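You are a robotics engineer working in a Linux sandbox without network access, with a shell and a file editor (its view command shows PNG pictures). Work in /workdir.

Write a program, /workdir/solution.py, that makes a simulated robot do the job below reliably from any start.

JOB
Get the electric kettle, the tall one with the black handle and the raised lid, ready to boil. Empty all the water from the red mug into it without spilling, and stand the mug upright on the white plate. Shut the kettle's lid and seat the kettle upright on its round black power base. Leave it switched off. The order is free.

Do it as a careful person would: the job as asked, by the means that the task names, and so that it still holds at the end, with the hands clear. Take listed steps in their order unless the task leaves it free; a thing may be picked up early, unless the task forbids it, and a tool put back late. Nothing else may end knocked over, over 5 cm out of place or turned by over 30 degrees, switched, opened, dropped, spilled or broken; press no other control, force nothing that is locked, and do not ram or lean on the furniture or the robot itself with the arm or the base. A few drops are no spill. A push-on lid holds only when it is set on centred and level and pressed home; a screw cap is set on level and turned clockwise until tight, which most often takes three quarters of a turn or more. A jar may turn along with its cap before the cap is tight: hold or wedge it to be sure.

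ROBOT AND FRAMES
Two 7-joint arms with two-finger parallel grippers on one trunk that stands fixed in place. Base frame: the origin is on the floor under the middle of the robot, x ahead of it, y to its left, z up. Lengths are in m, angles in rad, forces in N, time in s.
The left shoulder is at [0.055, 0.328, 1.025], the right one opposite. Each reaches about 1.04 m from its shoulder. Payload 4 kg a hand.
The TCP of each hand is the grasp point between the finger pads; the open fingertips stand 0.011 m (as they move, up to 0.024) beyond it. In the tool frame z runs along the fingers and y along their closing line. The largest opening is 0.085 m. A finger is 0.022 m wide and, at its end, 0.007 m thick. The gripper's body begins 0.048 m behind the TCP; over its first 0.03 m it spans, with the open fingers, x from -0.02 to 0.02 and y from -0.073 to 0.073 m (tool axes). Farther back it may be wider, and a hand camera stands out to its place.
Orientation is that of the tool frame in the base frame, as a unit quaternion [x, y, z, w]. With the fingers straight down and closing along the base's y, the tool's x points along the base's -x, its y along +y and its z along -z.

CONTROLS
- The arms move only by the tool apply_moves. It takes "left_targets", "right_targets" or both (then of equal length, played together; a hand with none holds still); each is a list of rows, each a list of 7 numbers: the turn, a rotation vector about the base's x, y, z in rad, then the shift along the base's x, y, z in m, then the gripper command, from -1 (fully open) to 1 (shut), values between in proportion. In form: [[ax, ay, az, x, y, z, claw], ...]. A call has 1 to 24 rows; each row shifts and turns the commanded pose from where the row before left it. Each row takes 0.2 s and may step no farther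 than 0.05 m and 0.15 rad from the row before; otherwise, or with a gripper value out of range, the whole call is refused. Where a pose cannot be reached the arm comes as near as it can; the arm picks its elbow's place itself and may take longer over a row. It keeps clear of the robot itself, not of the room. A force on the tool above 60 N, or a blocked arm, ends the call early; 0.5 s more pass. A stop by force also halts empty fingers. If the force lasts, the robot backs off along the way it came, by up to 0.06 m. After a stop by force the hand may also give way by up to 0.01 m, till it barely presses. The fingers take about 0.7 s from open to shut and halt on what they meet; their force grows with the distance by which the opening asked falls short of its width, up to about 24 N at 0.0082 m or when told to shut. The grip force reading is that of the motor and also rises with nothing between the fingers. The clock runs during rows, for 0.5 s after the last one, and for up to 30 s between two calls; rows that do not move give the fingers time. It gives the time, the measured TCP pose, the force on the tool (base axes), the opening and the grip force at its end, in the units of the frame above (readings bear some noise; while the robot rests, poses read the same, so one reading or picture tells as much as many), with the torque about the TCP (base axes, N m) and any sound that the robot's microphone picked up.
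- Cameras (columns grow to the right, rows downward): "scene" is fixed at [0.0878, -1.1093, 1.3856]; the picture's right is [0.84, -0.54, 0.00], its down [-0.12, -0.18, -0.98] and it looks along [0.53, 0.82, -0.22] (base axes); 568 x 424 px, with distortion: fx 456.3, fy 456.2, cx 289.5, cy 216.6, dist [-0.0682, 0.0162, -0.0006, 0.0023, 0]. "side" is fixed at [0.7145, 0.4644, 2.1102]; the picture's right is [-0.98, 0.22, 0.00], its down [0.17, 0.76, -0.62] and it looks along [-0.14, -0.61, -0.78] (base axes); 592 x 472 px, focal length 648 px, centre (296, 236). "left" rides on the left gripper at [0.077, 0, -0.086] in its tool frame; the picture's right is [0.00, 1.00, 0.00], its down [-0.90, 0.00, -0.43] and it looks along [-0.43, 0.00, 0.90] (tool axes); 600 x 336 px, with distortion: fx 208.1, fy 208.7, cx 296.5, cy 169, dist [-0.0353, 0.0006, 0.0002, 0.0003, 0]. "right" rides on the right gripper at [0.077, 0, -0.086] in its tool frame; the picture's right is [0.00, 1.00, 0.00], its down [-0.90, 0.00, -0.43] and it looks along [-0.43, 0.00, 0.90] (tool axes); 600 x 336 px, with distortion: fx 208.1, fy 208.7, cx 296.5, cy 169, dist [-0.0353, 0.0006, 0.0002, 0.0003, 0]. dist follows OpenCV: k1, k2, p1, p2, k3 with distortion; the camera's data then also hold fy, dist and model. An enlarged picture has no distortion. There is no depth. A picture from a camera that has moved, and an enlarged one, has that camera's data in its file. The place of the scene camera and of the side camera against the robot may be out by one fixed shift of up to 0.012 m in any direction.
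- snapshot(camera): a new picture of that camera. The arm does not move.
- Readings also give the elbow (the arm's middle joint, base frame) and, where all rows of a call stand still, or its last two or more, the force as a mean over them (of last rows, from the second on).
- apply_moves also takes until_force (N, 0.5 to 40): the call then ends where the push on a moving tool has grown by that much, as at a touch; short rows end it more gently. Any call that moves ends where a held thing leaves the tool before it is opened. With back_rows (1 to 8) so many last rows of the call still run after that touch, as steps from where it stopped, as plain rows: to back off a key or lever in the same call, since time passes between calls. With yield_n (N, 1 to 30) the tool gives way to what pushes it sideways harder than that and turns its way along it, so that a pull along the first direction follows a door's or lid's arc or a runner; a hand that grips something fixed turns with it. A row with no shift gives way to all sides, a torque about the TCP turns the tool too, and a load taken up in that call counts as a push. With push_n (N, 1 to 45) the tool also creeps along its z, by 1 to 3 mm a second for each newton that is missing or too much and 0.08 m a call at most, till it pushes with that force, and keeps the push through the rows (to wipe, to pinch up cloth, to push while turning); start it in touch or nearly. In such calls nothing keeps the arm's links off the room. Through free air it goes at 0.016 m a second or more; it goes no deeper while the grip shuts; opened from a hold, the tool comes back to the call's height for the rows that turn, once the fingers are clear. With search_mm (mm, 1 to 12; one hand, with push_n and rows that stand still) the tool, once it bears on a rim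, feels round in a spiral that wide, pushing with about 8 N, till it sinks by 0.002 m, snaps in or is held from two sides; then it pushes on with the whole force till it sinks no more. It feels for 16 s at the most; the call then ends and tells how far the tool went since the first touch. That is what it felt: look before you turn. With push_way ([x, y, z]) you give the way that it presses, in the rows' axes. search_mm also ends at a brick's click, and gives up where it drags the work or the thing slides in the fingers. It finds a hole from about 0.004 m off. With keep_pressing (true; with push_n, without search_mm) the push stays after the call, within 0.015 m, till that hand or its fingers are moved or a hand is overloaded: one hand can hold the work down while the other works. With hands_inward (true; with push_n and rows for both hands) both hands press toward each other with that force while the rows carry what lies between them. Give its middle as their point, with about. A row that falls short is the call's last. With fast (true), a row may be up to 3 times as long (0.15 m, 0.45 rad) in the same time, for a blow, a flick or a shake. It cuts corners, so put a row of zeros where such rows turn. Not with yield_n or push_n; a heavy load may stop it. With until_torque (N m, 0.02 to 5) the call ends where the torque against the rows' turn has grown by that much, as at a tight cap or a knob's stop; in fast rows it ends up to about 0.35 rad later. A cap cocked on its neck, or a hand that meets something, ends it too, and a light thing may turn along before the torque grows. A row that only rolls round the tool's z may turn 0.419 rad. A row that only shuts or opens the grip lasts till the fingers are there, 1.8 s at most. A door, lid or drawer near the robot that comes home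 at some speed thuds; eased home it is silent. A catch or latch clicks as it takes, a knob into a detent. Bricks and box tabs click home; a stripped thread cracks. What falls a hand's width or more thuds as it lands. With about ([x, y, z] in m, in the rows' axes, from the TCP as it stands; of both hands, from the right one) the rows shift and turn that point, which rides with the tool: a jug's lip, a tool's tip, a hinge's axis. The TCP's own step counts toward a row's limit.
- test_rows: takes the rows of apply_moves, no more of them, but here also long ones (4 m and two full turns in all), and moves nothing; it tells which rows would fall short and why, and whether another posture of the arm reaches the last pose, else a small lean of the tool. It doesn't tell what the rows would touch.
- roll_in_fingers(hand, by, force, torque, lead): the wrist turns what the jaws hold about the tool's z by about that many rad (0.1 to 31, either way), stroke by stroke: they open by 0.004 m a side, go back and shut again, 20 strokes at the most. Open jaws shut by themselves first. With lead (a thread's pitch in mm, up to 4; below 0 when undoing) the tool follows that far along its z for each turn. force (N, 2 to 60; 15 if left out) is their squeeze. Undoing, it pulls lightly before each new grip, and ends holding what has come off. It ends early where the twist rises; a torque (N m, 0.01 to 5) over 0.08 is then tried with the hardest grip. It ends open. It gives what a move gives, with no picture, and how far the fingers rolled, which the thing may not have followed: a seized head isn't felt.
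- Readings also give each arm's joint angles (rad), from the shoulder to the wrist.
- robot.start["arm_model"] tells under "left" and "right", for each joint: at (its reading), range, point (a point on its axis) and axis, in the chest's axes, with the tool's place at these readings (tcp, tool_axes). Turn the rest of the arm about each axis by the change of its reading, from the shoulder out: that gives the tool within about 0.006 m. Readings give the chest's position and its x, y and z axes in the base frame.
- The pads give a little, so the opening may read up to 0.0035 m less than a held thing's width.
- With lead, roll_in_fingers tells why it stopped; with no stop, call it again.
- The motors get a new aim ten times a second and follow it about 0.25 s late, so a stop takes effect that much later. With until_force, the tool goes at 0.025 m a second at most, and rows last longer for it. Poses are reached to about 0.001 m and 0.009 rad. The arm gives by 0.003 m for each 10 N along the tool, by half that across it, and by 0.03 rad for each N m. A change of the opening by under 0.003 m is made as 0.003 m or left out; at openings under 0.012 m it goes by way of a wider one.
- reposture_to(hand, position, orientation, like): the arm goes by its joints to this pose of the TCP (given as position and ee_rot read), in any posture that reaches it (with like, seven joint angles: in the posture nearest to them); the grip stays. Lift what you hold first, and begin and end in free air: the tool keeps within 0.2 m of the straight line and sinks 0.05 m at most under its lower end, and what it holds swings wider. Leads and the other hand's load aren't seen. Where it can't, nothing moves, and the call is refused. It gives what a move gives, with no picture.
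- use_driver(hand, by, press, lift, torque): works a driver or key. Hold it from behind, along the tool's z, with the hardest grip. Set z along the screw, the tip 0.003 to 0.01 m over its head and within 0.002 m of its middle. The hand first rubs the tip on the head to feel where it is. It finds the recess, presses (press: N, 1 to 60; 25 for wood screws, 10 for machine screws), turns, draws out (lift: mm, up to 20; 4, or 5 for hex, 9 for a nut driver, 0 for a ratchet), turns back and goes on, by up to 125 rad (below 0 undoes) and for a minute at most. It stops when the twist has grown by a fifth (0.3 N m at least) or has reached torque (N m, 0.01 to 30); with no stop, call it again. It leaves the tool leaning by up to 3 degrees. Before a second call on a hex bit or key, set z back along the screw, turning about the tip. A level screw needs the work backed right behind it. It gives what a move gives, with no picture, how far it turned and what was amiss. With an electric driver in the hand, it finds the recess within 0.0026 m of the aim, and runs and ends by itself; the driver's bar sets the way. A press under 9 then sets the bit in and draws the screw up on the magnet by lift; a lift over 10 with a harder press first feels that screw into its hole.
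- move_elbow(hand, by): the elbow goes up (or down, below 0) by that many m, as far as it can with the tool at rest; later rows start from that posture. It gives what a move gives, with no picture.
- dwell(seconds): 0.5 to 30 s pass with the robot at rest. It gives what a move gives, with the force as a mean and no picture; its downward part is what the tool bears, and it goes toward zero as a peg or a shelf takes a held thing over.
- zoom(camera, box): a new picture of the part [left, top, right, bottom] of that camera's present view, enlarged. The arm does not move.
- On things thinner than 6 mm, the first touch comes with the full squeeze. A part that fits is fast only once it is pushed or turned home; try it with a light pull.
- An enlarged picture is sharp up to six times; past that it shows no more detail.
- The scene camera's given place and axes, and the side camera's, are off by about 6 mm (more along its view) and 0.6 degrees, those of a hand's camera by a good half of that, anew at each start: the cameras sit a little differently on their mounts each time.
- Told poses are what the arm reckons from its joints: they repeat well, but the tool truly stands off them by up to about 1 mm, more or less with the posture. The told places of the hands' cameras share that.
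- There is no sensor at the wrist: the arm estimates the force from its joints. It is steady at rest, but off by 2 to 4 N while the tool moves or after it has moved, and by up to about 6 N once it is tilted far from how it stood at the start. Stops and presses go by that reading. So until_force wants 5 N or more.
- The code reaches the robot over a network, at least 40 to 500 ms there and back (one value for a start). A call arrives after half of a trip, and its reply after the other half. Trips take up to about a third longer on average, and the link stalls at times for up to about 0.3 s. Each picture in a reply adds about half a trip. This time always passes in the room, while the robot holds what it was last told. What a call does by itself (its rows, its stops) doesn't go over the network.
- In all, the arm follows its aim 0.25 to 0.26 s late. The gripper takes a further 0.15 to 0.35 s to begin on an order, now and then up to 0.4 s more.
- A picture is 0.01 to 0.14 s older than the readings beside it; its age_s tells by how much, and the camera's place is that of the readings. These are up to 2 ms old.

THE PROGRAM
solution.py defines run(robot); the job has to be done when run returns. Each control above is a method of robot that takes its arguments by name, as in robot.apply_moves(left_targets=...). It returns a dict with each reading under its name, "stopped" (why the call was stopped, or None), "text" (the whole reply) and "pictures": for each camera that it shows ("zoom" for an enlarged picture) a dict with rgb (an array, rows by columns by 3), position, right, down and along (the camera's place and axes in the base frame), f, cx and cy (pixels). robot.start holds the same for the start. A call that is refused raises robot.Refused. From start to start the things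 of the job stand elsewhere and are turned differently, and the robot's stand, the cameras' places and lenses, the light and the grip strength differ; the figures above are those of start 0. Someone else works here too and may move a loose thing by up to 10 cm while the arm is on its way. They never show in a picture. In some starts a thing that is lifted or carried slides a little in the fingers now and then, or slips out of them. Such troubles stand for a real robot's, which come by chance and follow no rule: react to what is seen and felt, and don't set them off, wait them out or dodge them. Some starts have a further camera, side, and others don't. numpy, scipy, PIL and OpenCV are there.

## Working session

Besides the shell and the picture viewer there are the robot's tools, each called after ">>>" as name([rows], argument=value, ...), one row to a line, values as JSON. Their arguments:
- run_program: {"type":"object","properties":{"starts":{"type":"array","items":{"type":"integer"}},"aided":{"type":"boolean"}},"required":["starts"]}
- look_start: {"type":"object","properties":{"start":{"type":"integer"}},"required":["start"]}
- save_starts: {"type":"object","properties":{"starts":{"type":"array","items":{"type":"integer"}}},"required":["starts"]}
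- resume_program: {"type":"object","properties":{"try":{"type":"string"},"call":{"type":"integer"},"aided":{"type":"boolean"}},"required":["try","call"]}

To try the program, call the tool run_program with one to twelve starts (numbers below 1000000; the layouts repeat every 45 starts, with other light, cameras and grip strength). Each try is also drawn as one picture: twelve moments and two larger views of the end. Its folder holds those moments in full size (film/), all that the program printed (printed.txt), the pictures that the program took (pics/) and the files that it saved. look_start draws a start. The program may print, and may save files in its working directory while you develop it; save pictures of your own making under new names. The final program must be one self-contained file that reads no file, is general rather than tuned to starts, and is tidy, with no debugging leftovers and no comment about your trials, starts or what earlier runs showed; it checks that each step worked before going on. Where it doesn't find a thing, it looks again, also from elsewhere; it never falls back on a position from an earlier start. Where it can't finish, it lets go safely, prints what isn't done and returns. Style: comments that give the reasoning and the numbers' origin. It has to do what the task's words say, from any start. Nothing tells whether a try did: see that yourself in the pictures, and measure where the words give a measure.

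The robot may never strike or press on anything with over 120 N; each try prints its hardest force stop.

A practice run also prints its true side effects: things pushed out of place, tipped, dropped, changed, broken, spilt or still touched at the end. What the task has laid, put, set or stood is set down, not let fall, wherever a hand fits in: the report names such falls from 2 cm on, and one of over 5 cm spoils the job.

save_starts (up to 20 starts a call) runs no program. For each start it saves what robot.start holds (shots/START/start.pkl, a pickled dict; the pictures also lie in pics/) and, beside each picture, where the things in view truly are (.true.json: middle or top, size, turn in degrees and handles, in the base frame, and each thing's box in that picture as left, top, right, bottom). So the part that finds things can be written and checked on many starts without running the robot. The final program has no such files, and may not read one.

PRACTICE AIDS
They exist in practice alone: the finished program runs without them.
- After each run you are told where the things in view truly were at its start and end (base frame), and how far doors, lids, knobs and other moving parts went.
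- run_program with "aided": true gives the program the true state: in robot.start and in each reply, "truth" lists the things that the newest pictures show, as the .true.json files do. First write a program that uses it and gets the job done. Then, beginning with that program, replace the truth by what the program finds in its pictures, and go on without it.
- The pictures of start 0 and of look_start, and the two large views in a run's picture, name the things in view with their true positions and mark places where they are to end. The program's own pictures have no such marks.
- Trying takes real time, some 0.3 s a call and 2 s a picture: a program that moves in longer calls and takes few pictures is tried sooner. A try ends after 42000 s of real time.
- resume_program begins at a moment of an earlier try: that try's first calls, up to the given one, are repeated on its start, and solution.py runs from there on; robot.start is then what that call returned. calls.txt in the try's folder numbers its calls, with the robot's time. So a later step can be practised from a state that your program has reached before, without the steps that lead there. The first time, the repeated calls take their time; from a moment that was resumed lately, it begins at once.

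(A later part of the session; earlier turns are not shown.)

```bash
cd /workdir && cat src/d_plan.py
```

```text
# ---------------------------------------------------------------- planning

# A stretch of each of n candidate moves: the tool's poses (n x m), the opening, the thing held with its
# n poses in the tool frame, the things that may come nearer than usual and how near, the weight borne.
Leg = namedtuple("Leg", "path gap load near weight", defaults=(None, {}, 0))
Plan = namedtuple("Plan", "cost arm paths angles gap")
# Ways to hold a thing: its n poses in the tool frame with their costs, and the openings before and on it.
Grasps = namedtuple("Grasps", "thing holds costs gap width")

ROOM, EASE = 0.012, 0.04  # the least clearance allowed, and the one past which more is worth nothing
TOUCH = -1.0  # the clearance allowed to a thing that is meant to be touched
BACK = 0.08  # from this far back the hand goes in for a grasp
HIGH = 1.33  # the raised lid ends at 1.24, and a change of posture may sink the tool by 0.05
POUR = 112 * DEG  # the mug runs dry at about 100 degrees

# Places high over the front of the worktop from which a hand sees it: TCP, azimuth, pitch.
# The first one is where the hand waits and watches while the other one works.
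LOOKOUTS = {side: [aimed(place, azimuth * DEG, pitch * DEG) for place, azimuth, pitch in rows] for side, rows in {
    "right": [([0.45, -0.58, 1.36], 30, 30), ([0.45, -0.33, 1.35], 0, 50), ([0.50, -0.06, 1.35], 10, 50),
              ([0.58, -0.30, 1.35], -30, 45), ([0.45, -0.62, 1.35], -5, 45)],
    "left": [([0.52, 0.36, 1.36], -62, 20), ([0.40, 0.24, 1.38], -40, 35), ([0.60, 0.30, 1.33], -75, 18)]}.items()}


def pitch_of(tool):
    return np.arcsin(np.clip(-tool[..., 2, 2], -1, 1))


def raised(arm, tool):
    """The tool taken up above all things; made less steep, and drawn in, as the arm needs to get there."""
    outward = heading(bearing(origin(tool) - arm.chain.shoulder))
    steep = np.maximum(pitch_of(tool) - 55 * DEG, 0)
    tool = turned(tool, origin(tool), steep[..., None] * np.cross(outward, UP))
    lift = np.maximum(HIGH - origin(tool)[..., 2], 0)[..., None] * UP
    wrist = origin(backed(tool, WRIST)) + lift - arm.chain.shoulder
    span = np.sqrt(np.maximum(0.66 ** 2 - wrist[..., 2] ** 2, 0.3 ** 2))
    excess = np.maximum(norm(wrist[..., :2]) - span, 0)
    return shifted(tool, lift - excess[..., None] * heading(bearing(wrist)))


def approach(arm, grasps):
    """Down from above, then in along the fingers."""
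    grasp = grasps.thing.pose @ inverse(grasps.holds)
    ready = backed(grasp, BACK)
    return [Leg(route([raised(arm, ready), ready], [4]), grasps.gap),
            Leg(line(ready, grasp, 8), grasps.gap, None, {grasps.thing: -0.001})]


def retreat(arm, grasp, gap, thing):
    ready = backed(grasp, BACK)
    return [Leg(route([grasp, ready, raised(arm, ready)], [4, 4])[:, 1:], gap, None, {thing: TOUCH})]


def spread(legs, index):
    """Legs repeated so that each candidate can go on in several ways."""
    return [leg._replace(path=leg.path[index], load=leg.load and (leg.load[0], leg.load[1][index])) for leg in legs]


class Planner:
    """Makes candidates for each step and ranks those that the arm can follow without touching."""

    def __init__(self, arms, things):
        self.arms, self.things = arms, things
        self.mug, self.kettle, self.plate, self.base = things
        self.whim = 0.0  # how far chance may upset the ranking, so that a plan that has failed is not made again
        self.wary = False  # whether the grip has proved weak, so that the best pitch for a grasp counts for more
        self.random = np.random.default_rng(0)
        self.waiting = {}  # for each arm, the spheres that cover the other one at its first lookout
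        for arm, other in zip(arms, arms[::-1]):
            tool = LOOKOUTS[other.side][0]
            hull = np.vstack([placed_spheres(hand_hull(OPEN), tool),
                              spheres(other.chain.links(other.chain.easiest(tool)), LINK)])
            self.waiting[arm] = np.vstack([hull[hull[:, 3] > 0.02], spheres(origin(backed(tool, 0.035)), 0.07)])

    def stray(self, centres, radii):
        """How deep spheres dip into unknown space.

        Only the room between the robot and the things is known to be free. Beyond it stand walls
        and appliances, taken to be up to 0.35 m tall.
        """
        edge = [thing.place + circle(thing.RADIUS + thing.AROUND, 0, 16) for thing in self.things]
        outline = ConvexHull(np.vstack(edge + [[[0, 0.7, 0], [0, -0.7, 0]]])[:, :2]).equations
        outside = (centres[..., :2] @ outline[:, :2].T + outline[:, 2]).max(-1)
        return np.maximum(np.minimum(outside, COUNTER + 0.35 - centres[..., 2]) + radii, 0)

    def snug(self, hull):
        """Clearances for a move out of a tight spot: what is near the spheres already may stay as near."""
        rooms = {thing: (thing.distance(hull[:, :3]) - hull[:, 3]).min() - 0.003 for thing in self.things}
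        return {thing: room for thing, room in rooms.items() if room < ROOM}

    def judge(self, arm, centres, radii, near):
        """The cost of spheres along each of n paths: infinite if they come too near to anything."""
        spare = np.full(centres.shape[:-1], np.inf)
        radii, tight = np.broadcast_to(radii, spare.shape), np.zeros(spare.shape, bool)
        for thing in self.things:
            if near.get(thing) != TOUCH:
                close = norm(centres - thing.middle) < thing.REACH + EASE + radii
                room = thing.distance(centres[close]) - radii[close]
                tight[close] |= room < near.get(thing, ROOM)
                if thing not in near:
                    spare[close] = np.minimum(spare[close], room)
        big, other = radii > 0.03, self.waiting[arm]
        tight[big] |= (cdist(centres[big], other[:, :3]) - other[:, 3]).min(1) - radii[big] < 0.04
        cost = 25 * np.maximum(EASE - spare.min((1, 2)), 0) + 25 * self.stray(centres, radii).max((1, 2))
        return np.where(tight.any((1, 2)), np.inf, cost)

    def weigh(self, arm, legs, cost):
        """Adds to the costs what the hand and its load meet along the legs."""
        cost = cost.copy()
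        for leg in legs:
            wrist = origin(backed(leg.path, WRIST))
            span = norm(wrist - arm.chain.shoulder)
            # The arm folds to 0.24 m and stretches to 0.735 m; the trunk stands behind x = 0.1.
            cost[((span < 0.24) | (span > 0.725) | (wrist[..., 0] < 0.12)).any(1)] = np.inf
        worst = np.zeros(len(cost))
        for leg in legs:
            hand, near = hand_hull(leg.gap), {**leg.near, **({leg.load[0]: TOUCH} if leg.load else {})}
            alive = np.flatnonzero(np.isfinite(cost + worst))
            for part in np.array_split(alive, len(alive) // 200 + 1) if len(alive) else []:
                centres = apply(leg.path[part], hand[:, :3])
                added = self.judge(arm, centres, hand[:, 3], near)
                added[(centres[..., 2] - hand[:, 3]).min((1, 2)) < COUNTER + 0.002] = np.inf
                if leg.load:
                    hull, frames = leg.load[0].hull(), leg.path[part] @ leg.load[1][part, None]
                    added = np.maximum(added, self.judge(arm, apply(frames, hull[:, :3]), hull[:, 3], near))
                worst[part] = np.maximum(worst[part], added)
        return cost + worst

    def openings(self, arm, tools, swings):
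        """Postures in which to begin at n poses: for each, the pose's number, its angles and its cost.

        A straight move from the present posture is the cheapest; others take a move by the joints.
        """
        postures, slack = arm.chain.follow(np.tile(arm.angles, (len(tools), 1)), line(arm.pose, tools, 12))
        direct = np.flatnonzero(slack > 0.1)
        index, swing, bend = choices(np.arange(len(tools)), np.array(swings) * DEG, [1, -1])
        return (np.r_[direct, index], np.vstack([postures[direct, -1], arm.chain.postures(tools[index], swing, bend)]),
                np.r_[0 * direct, 0.3 + 0.2 * np.abs(swing)])

    def burden(self, arm, legs, postures):
        """The cost of the arm's postures along the legs: what its links meet, and what its joints must do."""
        links = arm.chain.links(postures)
        cost = self.judge(arm, links, LINK, {leg.load[0]: TOUCH for leg in legs if leg.load})
        # An elbow that hangs out to the side sweeps over what stands beside the robot.
        cost += np.interp(links[..., 4, 2].min(1), [1.05, 1.13, 1.3], [30, 1, 0])
        # Where the wrist is nearly straight its joints race, and the robot may take another way than this one.
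        cost += 3 * np.maximum(np.abs(np.diff(postures, axis=1)).max((1, 2)) - 0.55, 0)
        strain = np.zeros(len(cost))
        for leg, angles in zip(legs, np.split(postures, np.cumsum([leg.path.shape[1] for leg in legs]), 1)):
            if leg.weight:
                centres = origin(leg.path @ leg.load[1][:, None])
                strain = np.maximum(strain, arm.chain.strain(angles, leg.weight, centres).max(1))
        return cost + np.interp(strain, [0.9, 0.97, 1, 1.08], [0, 0.7, 2.5, 20], right=np.inf)

    def rank(self, arm, legs, cost, from_here=False):
        """The best plans among candidates, best first; from_here keeps the arm's present posture."""
        cost = self.weigh(arm, legs, cost + self.whim * self.random.random(len(cost)))
        order = np.argsort(cost)[:np.isfinite(cost).sum()]
        # With the elbow swung aside, the joints' bearings take part of a heavy load off their motors.
        swings = [0, 30, -30, 55, -55] if any(leg.weight > 10 for leg in legs) else [0, 30, -30]
        found, size = [], 200 if from_here else 40
        for picked in [order[first:first + size] for first in range(0, len(order), size)][:8]:
            if len(found) >= 6 and cost[picked[0]] > found[0].cost - 0.3:
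                break
            paths = np.concatenate([leg.path[picked] for leg in legs], 1)
            if from_here:
                index, added = np.arange(len(picked)), np.zeros(len(picked))
                seeds = np.tile(arm.angles, (len(picked), 1))
            else:
                index, seeds, added = self.openings(arm, paths[:, 0], swings)
            postures, slack = arm.chain.follow(seeds, paths[index])
            good = slack > (0 if from_here else 0.1)
            if good.any():
                picked, postures = picked[index[good]], postures[good]
                totals = cost[picked] + added[good] + 3 * np.maximum(0.5 - slack[good], 0)
                totals += self.burden(arm, spread(legs, picked), postures)
                found += [Plan(total, arm, [leg.path[i] for leg in legs], angles[0], legs[0].gap)
                          for total, i, angles in zip(totals, picked, postures) if np.isfinite(total)]
                found.sort(key=lambda plan: plan.cost)
        return found

    def fetch(self, arm, grasps, uses, sag=np.eye(4)):
        """Plans that take a thing and go on with one of the moves that uses(arm, tool, hold) offers."""
        legs = approach(arm, grasps)
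        keep = np.flatnonzero(np.isfinite(self.weigh(arm, legs, grasps.costs)))
        if not len(keep):
            return []
        index, more, added = uses(arm, legs[-1].path[keep, -1], grasps.holds[keep] @ sag)
        return self.rank(arm, spread(legs, keep[index]) + more, grasps.costs[keep[index]] + added)

    def go_on(self, arm, uses):
        """The same for a thing that is held already."""
        _, (first, *legs), cost = uses(arm, arm.pose[None], arm.hold[None])
        snug = self.snug(placed_spheres(hand_hull(arm.gap), arm.pose))
        near = {**first.near, **{thing: min(room, first.near.get(thing, ROOM)) for thing, room in snug.items()}}
        return self.rank(arm, [first._replace(near=near), *legs], cost, from_here=True)

    def exits(self, arm):
        """Ways for an empty hand out from between the things and up.

        A finger in a handle's loop leaves it most freely on a flat way; so flat ways come first.
        """
        slope, length = choices(np.array([0, 0.5, 1]) * pitch_of(arm.pose), [0, 0.05, BACK, 0.11, 0.15, 0.2])
        way = np.sin(slope)[:, None] * UP - np.cos(slope)[:, None] * heading(bearing(arm.pose[:3, 2]))
        clear = shifted(arm.pose, length[:, None] * way)
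        near = self.snug(placed_spheres(hand_hull(arm.gap), arm.pose))
        legs = [Leg(line(arm.pose, clear, 8), arm.gap, None, near), Leg(line(clear, raised(arm, clear), 8), arm.gap)]
        cost = np.abs(slope - 0.5 * pitch_of(arm.pose)) + 5 * np.abs(length - BACK)
        return self.rank(arm, legs, cost, from_here=True)

    # Both vessels are taken by the upright part of the handle, from the side, with one finger
    # through the loop. The jaws then close in the plane in which the weight tries to tip them and
    # hold by their shape, and the hand stays far from the water. It comes in a little from the
    # outside, which keeps its knuckle off the wall.

    def by_handle(self, thing, grip):
        side, pitch = choices([-1, 1], np.array(grip.pitches) * DEG)
        roll = standing([0, 0, 0], side * grip.roll * DEG)
        tool = backed(aimed(grip.place, side * grip.skew * DEG, pitch), grip.short) @ roll
        costs = (8 if self.wary else 2) * np.abs(pitch - grip.pitches[0] * DEG)
        return Grasps(thing, inverse(tool), costs, grip.gap, grip.width)

    def by_body(self):
        """Across the mug's top from any side but those where a finger would meet the handle."""
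        azimuth, pitch = choices(np.r_[-50:51:10, 130:231:10] * DEG, np.array([40, 55, 70, 89]) * DEG)
        tool = backed(aimed([0, 0, Mug.HEIGHT - 0.02], azimuth, pitch), 0.002)
        costs = np.abs(np.sin(azimuth)) + 0.5 * np.abs(pitch - 55 * DEG)
        return Grasps(self.mug, inverse(tool), costs, OPEN, 2 * Mug.RADIUS)

    def swivels(self, grasps, yaw):
        """Turning a thing where it stands, as near to a yaw as one grasp allows; None if it is there."""
        thing = grasps.thing
        wanted = wrap(yaw - yaw_of(thing.pose))
        turns = wanted + np.arange(-360, 361, 10) * DEG
        turns = turns[(np.abs(wrap(turns - wanted)) < abs(wanted) - 15 * DEG) & (np.abs(turns) < 200 * DEG)]
        costs = 3 * np.abs(wrap(turns - wanted)) + 0.2 * np.abs(turns)
        near = self.snug(placed_spheres(thing.hull(), thing.pose))

        def uses(arm, tool, hold):
            index, pick = choices(np.arange(len(tool)), np.arange(len(turns)))
            turning = standing([0, 0, 0], np.outer(turns[pick], np.linspace(0, 1, 11)[1:]))
            path = thing.pose @ turning @ inverse(hold[index])[:, None]
            legs = [Leg(path, grasps.width, (thing, hold[index]), near)]
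            return index, legs + retreat(arm, path[:, -1], grasps.gap, thing), costs[pick]
        return uses if len(turns) else None

    # A carry has three legs, after each of which there is a look, and a fourth that does the work.

    def pours(self, arm, tool, hold):
        """The mug goes up, to the kettle, and through the tilt, over the lip opposite its handle."""
        step = 15 if len(tool) > 1 else 5  # with a single hold there is time for a finer choice
        index, yaw, side, extra, detour = choices(
            np.arange(len(tool)), np.arange(-180, 180, step) * DEG, np.array([0, -20, 20, -40, 40]) * DEG,
            [0, 0.015, 0.035], [0.05, 0.13])
        tool, hold = tool[index], hold[index]
        mug = tool @ hold
        way = -heading(yaw + side)
        tilts = np.linspace(0, POUR, 9)
        # At first the water clings to the mug's wall and runs back along it, so the lip begins beyond
        # the middle of the mouth; later the water flies on, and the lip draws back. It stays as low
        # as the mug's wall allows over the kettle's rim.
        ahead = np.interp(tilts, [60 * DEG, 90 * DEG], [0.01, -0.012])
        wall = np.minimum(Mug.HEIGHT * np.cos(tilts), (ahead + 0.057) / np.tan(tilts + 1e-6))
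        height = 0.014 + np.maximum(wall, 0.006)
        mouth = apply(self.kettle.pose, Kettle.HEIGHT * UP[None]) + extra[:, None] * UP
        lip = mouth[:, None] + ahead[:, None] * way[:, None] + height[:, None] * UP
        from_lip = standing(-Mug.RADIUS * way - Mug.HEIGHT * UP, yaw)
        tilting = pose(lip, np.cross(UP, way)[:, None] * tilts[:, None]) @ from_lip[:, None]
        beside = shifted(tilting[:, 0], -detour[:, None] * way)
        lifted = self.mug.at_height(self.mug.carried(mug), origin(beside)[:, 2])
        grip, load, width = inverse(hold)[:, None], (self.mug, hold), Mug.GRIP.width
        near = {self.kettle: 0.005, **self.snug(placed_spheres(self.mug.hull(), self.mug.pose))}
        last_look = np.concatenate([line(beside, tilting[:, 0], 2), tilting[:, 1:3]], 1)
        legs = [Leg(route([mug, self.mug.carried(mug), lifted], [1, 4]) @ grip, width, load, near),
                Leg(line(lifted, beside, 7) @ grip, width, load),
                Leg(last_look @ grip, width, load, {self.kettle: 0.009}),
                Leg(tilting[:, 3:] @ grip, width, load, {self.kettle: 0.009})]
        return index, legs, 40 * extra + 0.2 * np.abs(wrap(yaw - yaw_of(mug))) + 1.2 * np.abs(side) + detour

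    def deliveries(self, thing, dish):
        """A vessel goes onto its dish, low over the worktop where there is room, and the hand away.

        The last look may be taken a little short of a far dish. If the shoulder then yields at full reach,
        the dish takes the last few newtons off it.
        """
        def uses(arm, tool, hold):
            reach = (dish.place - arm.chain.shoulder) * [1, 1, 0]
            heights = [0.04, 0.135, 0.34] if thing is self.mug else [0.04, 0.135]  # over a dish, the mug, the lid
            index, yaw, bow, height, short = choices(
                np.arange(len(tool)), np.arange(-180, 180, 10) * DEG, [0, 0.06, 0.12, -0.1], heights,
                [0, 0.03] if norm(reach) > 0.8 else [0])
            tool, hold = tool[index], hold[index]
            now = tool @ hold
            landed = thing.landing(thing.carried(now), dish.seat() @ standing([0, 0, 0], yaw))
            hover = shifted(landed, 0.03 * UP - short[:, None] * unit(reach))
            level = np.maximum.reduce([COUNTER + height, thing.bottom(now), thing.bottom(hover)])
            lifted, over = thing.at_height(thing.carried(now), level), thing.at_height(hover, level)
            aside = np.cross(UP, unit(origin(over) - origin(lifted)))
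            middle = shifted(line(lifted, over, 2)[:, 0], bow[:, None] * aside)
            grip, load, width, weight = inverse(hold)[:, None], (thing, hold), thing.GRIP.width, thing.WEIGHT
            near = {**self.snug(placed_spheres(thing.hull(), thing.pose)), dish: TOUCH}
            legs = [Leg(route([now, thing.carried(now), lifted], [1, 2]) @ grip, width, load, near, weight),
                    Leg(line(lifted, middle, 6) @ grip, width, load, near, weight),
                    Leg(route([middle, over, hover], [6, 3])[:, 1:] @ grip, width, load, {dish: TOUCH}, weight),
                    Leg(line(hover, landed, 1) @ grip, width, load, {self.plate: TOUCH, self.base: TOUCH})]
            cost = 2 * np.abs(bow) + 20 * (height - 0.04) + 0.15 * np.abs(wrap(yaw - yaw_of(now)))
            if thing is self.mug:  # a handle that points at a near power base would stand in the kettle's way
                to_base = self.base.place - dish.place
                cost += np.interp(norm(to_base), [0.16, 0.22], [5, 0.3]) * np.maximum(np.cos(yaw - bearing(to_base)), 0)
            else:  # a handle at 130 degrees to the line of reach keeps the arm's own weight farthest in
                awry = np.abs(np.abs(wrap(yaw - bearing(reach))) - 130 * DEG)
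                cost += max(norm(reach) - 0.72, 0) * (12 * awry + 100 * (0.03 - short))
            return index, legs + retreat(arm, landed @ grip[:, 0], thing.GRIP.gap, thing), cost
        return uses

    def shoves(self, arm):
        """Shut fingers push the base off the plate. They pass just over the rim, so the push ends as the base drops."""
        plate, base = self.plate, self.base
        way = unit((base.place - plate.place) * [1, 1, 0])
        skew, pitch = choices(np.arange(-45, 46, 15) * DEG, np.array([45, 55, 65]) * DEG)
        rim = plate.place + (Plate.RADIUS - 0.003) * way + (Plate.HEIGHT + 0.01) * UP
        past = backed(aimed(rim, bearing(way) + skew, pitch), fingertip(0))
        ready, near = shifted(past, -0.065 * way), {plate: 0.002, base: TOUCH}
        legs = [Leg(route([raised(arm, ready), ready], [4]), 0, None, {plate: 0.002}),
                Leg(line(ready, past, 4), 0, None, near), *retreat(arm, past, 0, base)]
        return self.rank(arm, legs, np.abs(skew) + np.abs(pitch - 55 * DEG))

    # The lid falls shut once it is pushed a little way, and latches when its knob is pressed.

    def nudges(self, arm):
        kettle = self.kettle
        azimuth, pitch = choices(np.arange(-120, 121, 15) * DEG, np.array([25, 40, 55]) * DEG)
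        way = -kettle.pose[:3, 0]
        edge = apply(kettle.pose @ kettle.lid_frame(), np.array([[-0.02, 0, 0]]))[0]
        touch = backed(aimed(edge, azimuth, pitch), fingertip(0) - 0.005)
        ready, past = shifted(touch, -0.065 * way), shifted(touch, 0.03 * way)
        legs = [Leg(route([raised(arm, ready), ready], [4]), 0), Leg(line(ready, past, 4), 0, None, {kettle: TOUCH}),
                Leg(line(past, raised(arm, past), 2), 0, None, {kettle: TOUCH})]
        return self.rank(arm, legs, 0.5 * (1 - np.cos(azimuth - bearing(way))) + np.abs(pitch - 40 * DEG))

    def presses(self, arm):
        kettle = self.kettle
        azimuth, pitch = choices(np.arange(-120, 121, 15) * DEG, np.array([35, 45, 55, 65]) * DEG)
        knob = apply(kettle.pose @ kettle.lid_frame(), Kettle.KNOB[None])[0]
        touch = backed(aimed(knob + 0.007 * UP, azimuth, pitch), fingertip(0) - 0.003)
        ready = shifted(touch, 0.035 * UP)
        legs = [Leg(route([raised(arm, ready), ready], [2]), 0), Leg(line(ready, touch, 2), 0, None, {kettle: TOUCH}),
                Leg(line(touch, raised(arm, ready), 2), 0, None, {kettle: TOUCH})]
        return self.rank(arm, legs, np.abs(pitch - 60 * DEG))
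```

```bash
cd /workdir && cat src/e_camera.py src/f_fit.py src/g_eyes.py
```

```text
# ---------------------------------------------------------------- the cameras

class View:
    """One picture, with the camera's told pose and the spheres that cover the arms at that time."""

    def __init__(self, camera, picture, blockers):
        self.camera, self.blockers = camera, blockers
        axes = np.transpose([picture[axis] for axis in ("right", "down", "along")])
        self.told = pose(picture["position"], Rotation.from_matrix(axes).as_rotvec())
        self.focal = np.array([picture["f"], picture.get("fy", picture["f"])])
        self.centre = np.array([picture["cx"], picture["cy"]])
        self.distortion = picture.get("dist", np.zeros(5))
        self.rgb = np.asarray(picture["rgb"], np.float32)
        self.size = np.array(self.rgb.shape[1::-1])

    @property
    def pose(self):
        return self.told @ pose(self.camera.error[:3], self.camera.error[3:])

    def project(self, points, frame=None):
        """Pixels of points in the base frame; points behind the camera land far outside."""
        frame = self.pose if frame is None else frame
        local = (points - origin(frame)) @ frame[:3, :3]
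        x, y = np.moveaxis(np.clip(local[..., :2] / np.maximum(local[..., 2:], 1e-6), -2.2, 2.2), -1, 0)
        k1, k2, p1, p2, k3 = self.distortion
        r2 = x * x + y * y
        gain = 1 + r2 * (k1 + r2 * (k2 + r2 * k3))
        bent = [x * gain + 2 * p1 * x * y + p2 * (r2 + 2 * x * x), y * gain + p1 * (r2 + 2 * y * y) + 2 * p2 * x * y]
        return self.centre + self.focal * np.stack(bent, -1)

    def contains(self, pixels, margin=2):
        return ((pixels > margin) & (pixels < self.size - 1 - margin)).all(-1)

    def colours(self, points):
        """The picture's colours at a table of points."""
        pixels = self.project(points).astype(np.float32)
        return cv2.remap(self.rgb, pixels, None, cv2.INTER_LINEAR, borderMode=cv2.BORDER_REPLICATE)


def unblocked(points, eye, blockers):
    """Which points the eye sees past the spheres; those that hold the eye itself do not count."""
    centres, radii = blockers[:, :3] - eye, blockers[:, 3]
    rays = unit(points - eye)
    along = np.clip(rays @ centres.T, 0, norm(points - eye)[:, None])
    hit = norm(centres) ** 2 - 2 * along * (rays @ centres.T) + along ** 2 < (radii + 0.002) ** 2
    return ~(hit & (norm(centres) > radii + 0.01)).any(1)


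class Camera:
    """A camera on a hand or in the room, with the error of its told pose as far as that is known."""

    def __init__(self, robot, name, arms):
        self.robot, self.name, self.arms = robot, name, arms
        self.arm = next((arm for arm in arms if arm.side == name), None)
        self.error = np.zeros(6)  # a shift and a turn, in its own axes
        # The spreads of that error are those that the robot's description gives.
        self.spread = np.array([2, 2, 4, 5, 5, 5] if self.arm else [9, 9, 12, 10, 10, 10]) / 1000
        self.trusted = self.arm is not None
        self.first = View(self, robot.start["pictures"][name], np.zeros((0, 4)))
        self.mount = inverse(self.arm.pose) @ self.first.told if self.arm else self.first.told

    @property
    def pose(self):
        told = self.arm.pose @ self.mount if self.arm else self.mount
        return told @ pose(self.error[:3], self.error[3:])

    def blockers(self):
        return np.vstack([arm.hull() for arm in self.arms])

    def wide(self):
        return View(self, self.robot.snapshot(camera=self.name)["pictures"][self.name], self.blockers())

    def close_up(self, points, margin):
        """An enlarged picture of these points and of a margin round them."""
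        frame, size = self.pose, self.first.size
        pixels = self.first.project(points, frame)
        margin = margin * self.first.focal / norm(points - origin(frame)).min()
        low, high = np.maximum(pixels.min(0) - margin, 0), np.minimum(pixels.max(0) + margin, size)
        half = size / 2 * np.clip(((high - low) / size).max(), 1 / 6, 1)  # past six times it shows no more
        middle = np.clip((low + high) / 2, half, size - half)
        box = np.rint(np.r_[middle - half, middle + half]).astype(int).tolist()
        return View(self, self.robot.zoom(camera=self.name, box=box)["pictures"]["zoom"], self.blockers())


# ---------------------------------------------------------------- fitting shapes to pictures

DEPTHS = np.cumsum(np.linspace(0.003, 0.014, 32))  # where a ray is probed, out to 0.27 m
SLOTS = np.arange(-24, 25)  # the places at which a picture is read across an edge


def visible_edges(thing, things, eye, blockers):
    """A thing's edges that show from a place: points, the way across them in the picture, cues."""
    rows = placed(thing.edges(apply(inverse(thing.pose), eye[None])[0]), thing.pose)
    rows = rows[unblocked(rows[:, :3], eye, blockers)]
    points, rays = rows[:, :3], unit(eye - rows[:, :3])
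    across = np.cross(rows[:, 3:6], rays)
    end_on = norm(across) < 0.3
    across = unit(across) * np.sign(np.einsum("ij,ij->i", across, rows[:, 6:9]))[:, None]
    probes = rays[:, None] * np.minimum(DEPTHS, norm(eye - points)[:, None])[..., None]
    sunk = np.minimum(thing.distance(points), 0) - 0.0012  # the solid is a little fuller than the thing
    shown = ~end_on & (thing.distance(points[:, None] + probes).min(1) > sunk)
    outline = shown & (rows[:, 10] > 0)
    beside = (points + 0.003 * across)[outline, None] + rays[outline, None] * np.r_[DEPTHS[:18], -DEPTHS[:18]][:, None]
    shown[outline] = thing.distance(beside).min(1) > 0
    for other in things:
        if other is not thing and other.pose is not None:
            nearest = np.einsum("ij,ij->i", other.middle - points, rays)[:, None]
            near = shown & (norm(points + nearest * rays - other.middle) < other.REACH)
            depths = np.clip(nearest + np.linspace(-1, 1, 48) * other.REACH, 0.01, norm(eye - points)[:, None])
            shown[near] = other.distance(points[near, None] + rays[near, None] * depths[near, :, None]).min(1) > 0.001
    return points[shown], across[shown], rows[shown, 9].astype(int)


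class Scan:
    """How strongly a picture shows an edge at each distance across each expected edge of a thing."""

    def __init__(self, view, thing, things, reach):
        self.view, self.thing = view, thing
        eye = origin(view.pose)
        points, across, cues = visible_edges(thing, things, eye, view.blockers)
        inside = view.contains(view.project(points), 4)
        self.points, self.across, self.cues = points[inside], across[inside], cues[inside]
        self.pixel = norm(view.project(self.points + 0.001 * self.across) - view.project(self.points)) ** -1 * 0.001
        self.step = np.maximum(0.6 * self.pixel, reach / 20)
        self.strength = np.zeros((len(self.points), len(SLOTS) - 2))
        if len(self.points):
            ladder = self.points[:, None] + (self.across * self.step[:, None])[:, None] * SLOTS[:, None]
            # Three readings side by side average out the worktop's speckle.
            along = 0.0015 * unit(np.cross(self.across, eye - self.points))[:, None]
            colours = sum(view.colours(ladder + side * along) for side in (-1, 0, 1)) / 3
            change = colours[:, 2:] - colours[:, :-2]
            change /= 25 + cv2.blur(colours.mean(2), (17, 1))[:, 1:-1, None]
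            signed = np.einsum("nsc,nc->ns", change, CUES[self.cues])
            self.strength = np.where((self.cues == ANY)[:, None], norm(change) / 2, np.maximum(signed, 0))

    def slopes(self, pivot):
        """How far each edge moves across itself with a shift, and a turn about the pivot."""
        return np.hstack([self.across, np.cross(self.points - pivot, self.across)])

    def peaks(self, reach):
        """For each edge the likeliest offset, and how clearly (0 to 1) an edge shows there."""
        left, middle, right = self.strength[:, :-2], self.strength[:, 1:-1], self.strength[:, 2:]
        offsets = SLOTS[2:-2] * self.step[:, None]
        clear = np.where((middle >= left) & (middle > right), middle ** 2 / (middle ** 2 + 0.1 ** 2), 0)
        merit = np.sqrt(middle) * clear * np.exp(-0.5 * (offsets / (reach + self.pixel[:, None])) ** 2)
        best = np.arange(len(merit)), merit.argmax(1)
        vertex = (right - left)[best] / (4 * middle - 2 * left - 2 * right + 1e-9)[best]
        return offsets[best] + np.clip(vertex, -0.5, 0.5) * self.step, clear[best]


def twisted(frame, pivot, twist):
    return shifted(turned(frame, pivot, twist[3:]), twist[:3])


def search(sightings, things, pivot, spread, tries=1000):
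    """The twist, within about the given spreads, that lays most edges on seen ones, and its score."""
    reach = min(2 * (spread[:3].max() + 0.07 * spread[3:].max()), 0.035)
    scans = [Scan(view, thing, things, reach) for view, thing in sightings]
    if sum(len(scan.points) for scan in scans) < 10:
        return np.zeros(6), 0
    slopes = np.vstack([scan.slopes(pivot) / scan.step[:, None] for scan in scans]).astype(np.float32)
    strength = np.vstack([scan.strength for scan in scans])
    votes = strength ** 2 / (strength ** 2 + 0.15 ** 2)
    votes = np.pad(votes - votes.mean(1, keepdims=True), ((0, 0), (1, 1)))
    random, best = np.random.default_rng(0), np.zeros((1, 6))
    for size, blur in ((1, 2.0), (0.4, 1.4), (0.2, 1.0), (0.1, 0.7)):
        table = cv2.GaussianBlur(votes, (13, 1), blur)
        twists = best[random.integers(len(best), size=tries)] + size * spread * random.standard_normal((tries, 6))
        twists[:len(best)] = best
        slots = np.clip(twists.astype(np.float32) @ slopes.T + 0.5 - SLOTS[0], 0, len(SLOTS) - 1).astype(int)
        scores = table[np.arange(len(table)), slots].mean(1) - 0.002 * norm(twists / spread) ** 2
        best = twists[np.argsort(-scores)[:12]]
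    return best[0], scores.max() * len(table)


def refine(sightings, things, priors, cameras=(), reaches=(0.004, 0.002, 0.001, 0.001)):
    """Moves things, and the given cameras, till the edges match in all sightings (view, thing).

    priors holds for each thing to be moved where it is expected, a pivot, and the spreads of a
    twist about it. Returns the share of the expected edges that the pictures show, and their number.
    """
    slots = {item: slice(6 * i, 6 * i + 6) for i, item in enumerate([*priors, *cameras])}
    spreads = np.concatenate([prior.spread for prior in priors.values()] + [camera.spread for camera in cameras])
    for reach in reaches:
        state = np.concatenate([prior.twist_to(thing.pose) for thing, prior in priors.items()]
                               + [camera.error for camera in cameras])
        scans = [Scan(view, thing, things, 2 * reach) for view, thing in sightings]
        slopes = [np.zeros((len(scan.points), len(spreads))) for scan in scans]
        for scan, table in zip(scans, slopes):
            if scan.thing in slots:
                table[:, slots[scan.thing]] = scan.slopes(priors[scan.thing].pivot)
            if scan.view.camera in slots:
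                frame = scan.view.pose
                table[:, slots[scan.view.camera]] = -scan.slopes(origin(frame)) @ np.kron(np.eye(2), frame[:3, :3])
        slopes, pixel = np.vstack(slopes), np.concatenate([scan.pixel for scan in scans])
        offsets, clear = np.hstack([scan.peaks(reach) for scan in scans])
        # Neighbouring edges share their errors, so each counts as if it were four times as rough.
        noise, step = 0.0003 + 0.5 * pixel, np.zeros(len(spreads))
        for tolerance in (reach, reach / 2, reach / 2):
            trust = clear / (1 + ((offsets - slopes @ step) / (tolerance + pixel)) ** 2) ** 2
            weighted = slopes.T * trust / (4 * noise) ** 2
            information = weighted @ slopes + np.diag(spreads ** -2.0)
            step = np.linalg.solve(information, weighted @ offsets - state / spreads ** 2)
        for thing, prior in priors.items():
            thing.pose = twisted(thing.pose, prior.pivot, step[slots[thing]])
        for camera in cameras:
            camera.error = camera.error + step[slots[camera]]
    near = np.abs(offsets - slopes @ step) < 0.001 + pixel
    return (clear * near).sum() / max(len(near), 1), len(near)


class Prior(namedtuple("Prior", "pose pivot spread")):
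    def twist_to(self, frame):
        moved = apply(frame @ inverse(self.pose), self.pivot[None])[0]
        return np.r_[moved - self.pivot, turn_between(self.pose, frame)]


# ---------------------------------------------------------------- finding the things

# The part of the worktop that is searched: all that the right hand can reach.
CELL = 0.003
GRID = np.insert(np.stack(np.mgrid[0.25:1.149:CELL, -1.05:0.449:CELL], -1), 2, COUNTER, -1)


def mark_votes(view, height, rings, colour):
    """For each place on the worktop, how well a thing's round top shows there, and how much of it could."""
    points = GRID + height * UP
    coarse = points[2::5, 2::5]
    free = unblocked(coarse.reshape(-1, 3), origin(view.pose), view.blockers).reshape(coarse.shape[:2])
    seen = view.contains(view.project(points)) & np.kron(free, np.ones((5, 5), bool))
    colours = view.colours(points)
    grey = colours.mean(2)
    cells = int(1.4 * rings[0][0] / CELL)
    x, y = np.mgrid[-cells:cells + 1, -cells:cells + 1] * CELL
    radii, votes = np.hypot(x, y) + 1e-9, 0
    for radius, cue in rings:
        slopes = np.gradient(cv2.GaussianBlur(colours @ CUES[cue], (3, 3), 0.5)) / (12 + cv2.blur(grey, (7, 7)) / 2)
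        slopes *= seen / (np.hypot(*slopes) + 0.1)
        band = np.exp(-0.5 * ((radii - radius) / 0.002) ** 2)
        band /= band.sum()
        votes = votes + sum(cv2.filter2D(slope, -1, band * way / radii) for slope, way in zip(slopes, (x, y)))
    # Light and dark count against the picture's own middle grey. The mug's red lies round its white inside.
    light = grey / np.median(view.rgb.mean(2)) - 1
    tint = {RED: 8 * (colours[..., 0] / (3 * grey + 10) - 0.47), WHITE: light, DARK: -2 * light}[colour]
    patch, gain = (radii < 1.4 * rings[0][0], 6) if colour == RED else (radii < 0.9 * rings[0][0], 1)
    fill = np.minimum(gain * cv2.filter2D(np.clip(tint, 0, 1) * seen, -1, patch / patch.sum()), 1)
    return cv2.dilate(votes * (0.15 + fill), np.ones((3, 3))), cv2.filter2D(seen.astype(float), -1, band)


def likely_places(votes):
    """The three places that the summed votes of some views favour, the likeliest first."""
    score, places = votes[0] / (1 + votes[1]), []
    for _ in range(3):
        places.append(GRID[np.unravel_index(score.argmax(), score.shape)])
        score[norm(GRID - places[-1]) < 0.04] = -1
    return places


def spreads(across, up=1e-4, tilt=1e-4, yaw=1e-4):
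    return np.array([across, across, up, tilt, tilt, yaw])


class Eyes:
    """Keeps the things' poses up to date."""

    SURE = 0.42  # a true fit finds over half of its edges, a false one under a third

    def __init__(self, robot, arms, things):
        self.arms, self.things = arms, things
        self.mug, self.kettle, self.plate, self.base = things
        self.cameras = [Camera(robot, name, arms) for name in robot.start["pictures"]]
        self.hands = {camera.arm: camera for camera in self.cameras if camera.arm}
        self.fingers = [(camera.first, Fingers(arm)) for arm, camera in self.hands.items()]
        refine(self.fingers, [], {}, list(self.hands.values()), (0.005, 0.003, 0.0015, 0.001))
        self.votes, self.sightings = {}, {}

    def trusted(self):
        return [camera for camera in self.cameras if camera.trusted]

    def close_ups(self, thing, cameras, margin):
        """Enlarged pictures of a thing from those cameras that see enough of it."""
        sightings = []
        for camera in cameras:
            points = visible_edges(thing, self.things, origin(camera.pose), camera.blockers())[0]
            points = points[camera.first.contains(camera.first.project(points, camera.pose))]
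            if len(points) >= 25:
                sightings.append((camera.close_up(points, margin), thing))
        return sightings

    def prior(self, thing):
        """How freely a standing thing may lie: the base may rest on its cord, a vessel on either dish."""
        yaw = 1e-4 if thing.HANDLE is None else 0.2
        propped = thing is self.base or thing is not self.plate and any(
            thing.overlaps(dish) for dish in (self.plate, self.base))
        if propped:
            return Prior(thing.pose, thing.place, spreads(0.01, 0.005, 0.07, yaw))
        place = thing.place * [1, 1, 0] + COUNTER * UP
        return Prior(standing(place, yaw_of(thing.pose)), place, spreads(0.01, 0.0005, 0.003, yaw))

    def shift(self, thing, sightings, pivot, spread, tries=1000):
        twist, score = search(sightings, self.things, pivot, spread, tries)
        thing.pose = twisted(thing.pose, pivot, twist)
        return score

    def spin(self, thing, sightings):
        """Tries the handle at every side; the present side is kept unless another is clearly better."""
        before, tried = thing.pose, []
        for turn in np.arange(18) * 20 * DEG:
            thing.pose = before @ standing([0, 0, 0], turn)
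            score = self.shift(thing, sightings, thing.place, spreads(0.003, yaw=0.12), 100)
            tried.append((score + 8 * (turn == 0), thing.pose))
        thing.pose = max(tried, key=lambda pair: pair[0])[1]

    def settle(self, thing, sightings, spin=False):
        """Fits a standing thing that is within about 0.03 m of its pose; gives the share of its edges that show."""
        for _ in range(3):
            prior = self.prior(thing)
            thing.pose = prior.pose
            self.shift(thing, sightings, prior.pivot, np.minimum(prior.spread, spreads(0.008, 1, 1, 0.08)))
            if norm(thing.place - prior.pivot) < 0.006:
                break
        if spin and thing.HANDLE is not None:
            self.spin(thing, sightings)
        share, count = refine(sightings, self.things, {thing: self.prior(thing)})
        return share if count > 40 else 0

    def revisit(self, dish, sightings):
        """The same for a dish. A vessel may hide most of it, and a fit to the rest drifts easily;
        so it keeps its pose unless another one is clearly better.
        """
        before, fixed = dish.pose, Prior(dish.pose, dish.place, spreads(1e-4))
        kept = refine(sightings, self.things, {dish: fixed}, reaches=(0.001,))[0] + 0.08
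        under_kettle = self.kettle.pose @ pose(-Base.FLOOR * UP)
        if dish is self.base and norm(origin(under_kettle) - dish.place) < 0.018:
            dish.pose = under_kettle  # the kettle's weight may have rocked it
        moved = self.settle(dish, sightings)
        if moved < kept:
            dish.pose = before
        return max(kept, moved)

    def follow(self, arm, sightings):
        """Fits a held thing, which may have slid, or sagged about the grip; says whether it is there."""
        thing, grip, best = arm.load, origin(arm.pose), (0, None)
        expected = arm.pose @ arm.hold
        for sag, swivel in np.array([[0, 0], [12, 0], [24, 0], [-12, 0], [6, 22], [6, -22]]) * DEG:
            thing.pose = turned(expected, grip, expected[:3, :3] @ [0, -sag, swivel])
            for spread in (spreads(0.004, 0.006, 0.08, 0.1), spreads(0.002, 0.002, 0.04, 0.04)):
                self.shift(thing, sightings, grip, spread)
            prior = Prior(expected, grip, spreads(0.004, 0.008, 0.15, 0.15))
            share, _ = refine(sightings, self.things, {thing: prior})
            best = max(best, (share, thing.pose), key=lambda pair: pair[0])
            if share > self.SURE + 0.15:
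                break
        thing.pose = best[1] if best[0] > self.SURE else expected
        arm.hold = inverse(arm.pose) @ thing.pose
        return best[0] > self.SURE

    def look(self, thing, spin=False):
        """Updates a thing's pose from where the cameras are; says whether the thing was seen."""
        sightings = self.close_ups(thing, self.trusted(), 0.035)
        for arm in self.arms:
            if arm.load is thing:
                return bool(sightings) and self.follow(arm, sightings)
        before = thing.pose
        if sightings:
            share = self.revisit(thing, sightings) if thing.HANDLE is None else self.settle(thing, sightings, spin)
            if share > self.SURE:
                return True
        self.hunt([thing])
        self.glance(self.trusted())
        if self.identify(thing):
            return True
        thing.pose = before
        return False

    def clear_spot(self, sightings):
        """Where on the plate's flat floor the mug stands clear of anything dark, such as a cord."""
        x, y = np.mgrid[-24:25, -24:25] * CELL
        floor = np.stack([x, y, 0 * x], -1)
        shades = [view.colours(self.plate.place + floor + (Plate.FLOOR + 0.003) * UP).mean(2) for view, _ in sightings]
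        dark = floor[np.median([shade / np.percentile(shade, 80) for shade in shades], 0) < 0.4]
        spots = floor[norm(floor) < 0.03]
        room = cdist(spots, dark).min(1, initial=Mug.FOOT + 0.006)
        return spots[np.argmax(room - 0.1 * norm(spots))]

    def lid_raised(self):
        """Looks whether the lid is up. Over half of its outline shows then; by chance, a third may."""
        kettle, shown = self.kettle, []
        kettle.lid = Kettle.RAISED
        for view, _ in self.close_ups(kettle, self.trusted(), 0.035):
            offsets, clear = Scan(view, RaisedLid(kettle), [self.mug], 0.004).peaks(0.002)
            shown.extend(clear * (np.abs(offsets) < 0.003))
        if sum(shown) <= 0.46 * len(shown):
            kettle.lid = 0
        return kettle.lid > 0

    # A hunt gathers votes over several views, and close-ups of the favourite places.

    def hunt(self, things):
        self.votes = {thing: 0 for thing in things}
        self.sightings = {thing: [] for thing in things}

    def glance(self, cameras):
        for view in [camera.wide() for camera in cameras]:
            for thing in self.votes:
                self.votes[thing] = self.votes[thing] + np.array(mark_votes(view, *thing.MARK))
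        for thing, votes in self.votes.items():
            thing.pose = standing(likely_places(votes)[0])
        for thing in self.votes:
            self.sightings[thing] += self.close_ups(thing, cameras, 0.06)

    def identify(self, thing):
        """Whether one of the favourite places holds the thing."""
        for rank, place in enumerate(likely_places(self.votes[thing])):
            thing.pose = standing(place)
            sightings = self.close_ups(thing, self.trusted(), 0.06) if rank else self.sightings[thing]
            if sightings:
                self.shift(thing, sightings, place, spreads(0.012))
                if self.settle(thing, sightings, spin=True) > self.SURE:
                    if thing is self.plate:
                        thing.spot = self.clear_spot(sightings)
                    return True
        return False

    def calibrate(self):
        """Moves cameras and things till all views agree; then takes in the room's cameras too."""
        for thing, sightings in self.sightings.items():
            self.shift(thing, sightings, thing.place, spreads(0.012))
            if thing is self.kettle:
                self.spin(thing, sightings)
        sightings = sum(self.sightings.values(), self.fingers)
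        refine(sightings, self.things, {thing: self.prior(thing) for thing in self.things},
               list(self.hands.values()), (0.006, 0.004, 0.002, 0.001, 0.001))
        for camera in self.cameras:
            if not camera.arm:
                self.enlist(camera)

    def enlist(self, camera):
        """Finds a room camera's error from the things, whose poses the hands' cameras have given."""
        sightings = [pair for thing in self.things for pair in self.close_ups(thing, [camera], 0.06)]
        if len(sightings) < 3:
            return
        pivot = np.mean([thing.place for thing in self.things], 0)
        twist, _ = search(sightings, self.things, pivot, np.array([0.013] * 3 + [0.008] * 3), 2000)
        seen_from = inverse(camera.mount) @ inverse(twisted(np.eye(4), pivot, twist)) @ camera.pose
        camera.error = np.r_[origin(seen_from), turn_between(np.eye(4), seen_from)]
        camera.trusted = refine(sightings, self.things, {}, [camera])[0] > self.SURE
        for view, thing in sightings if camera.trusted else []:
            self.sightings[thing].append((view, thing))
```

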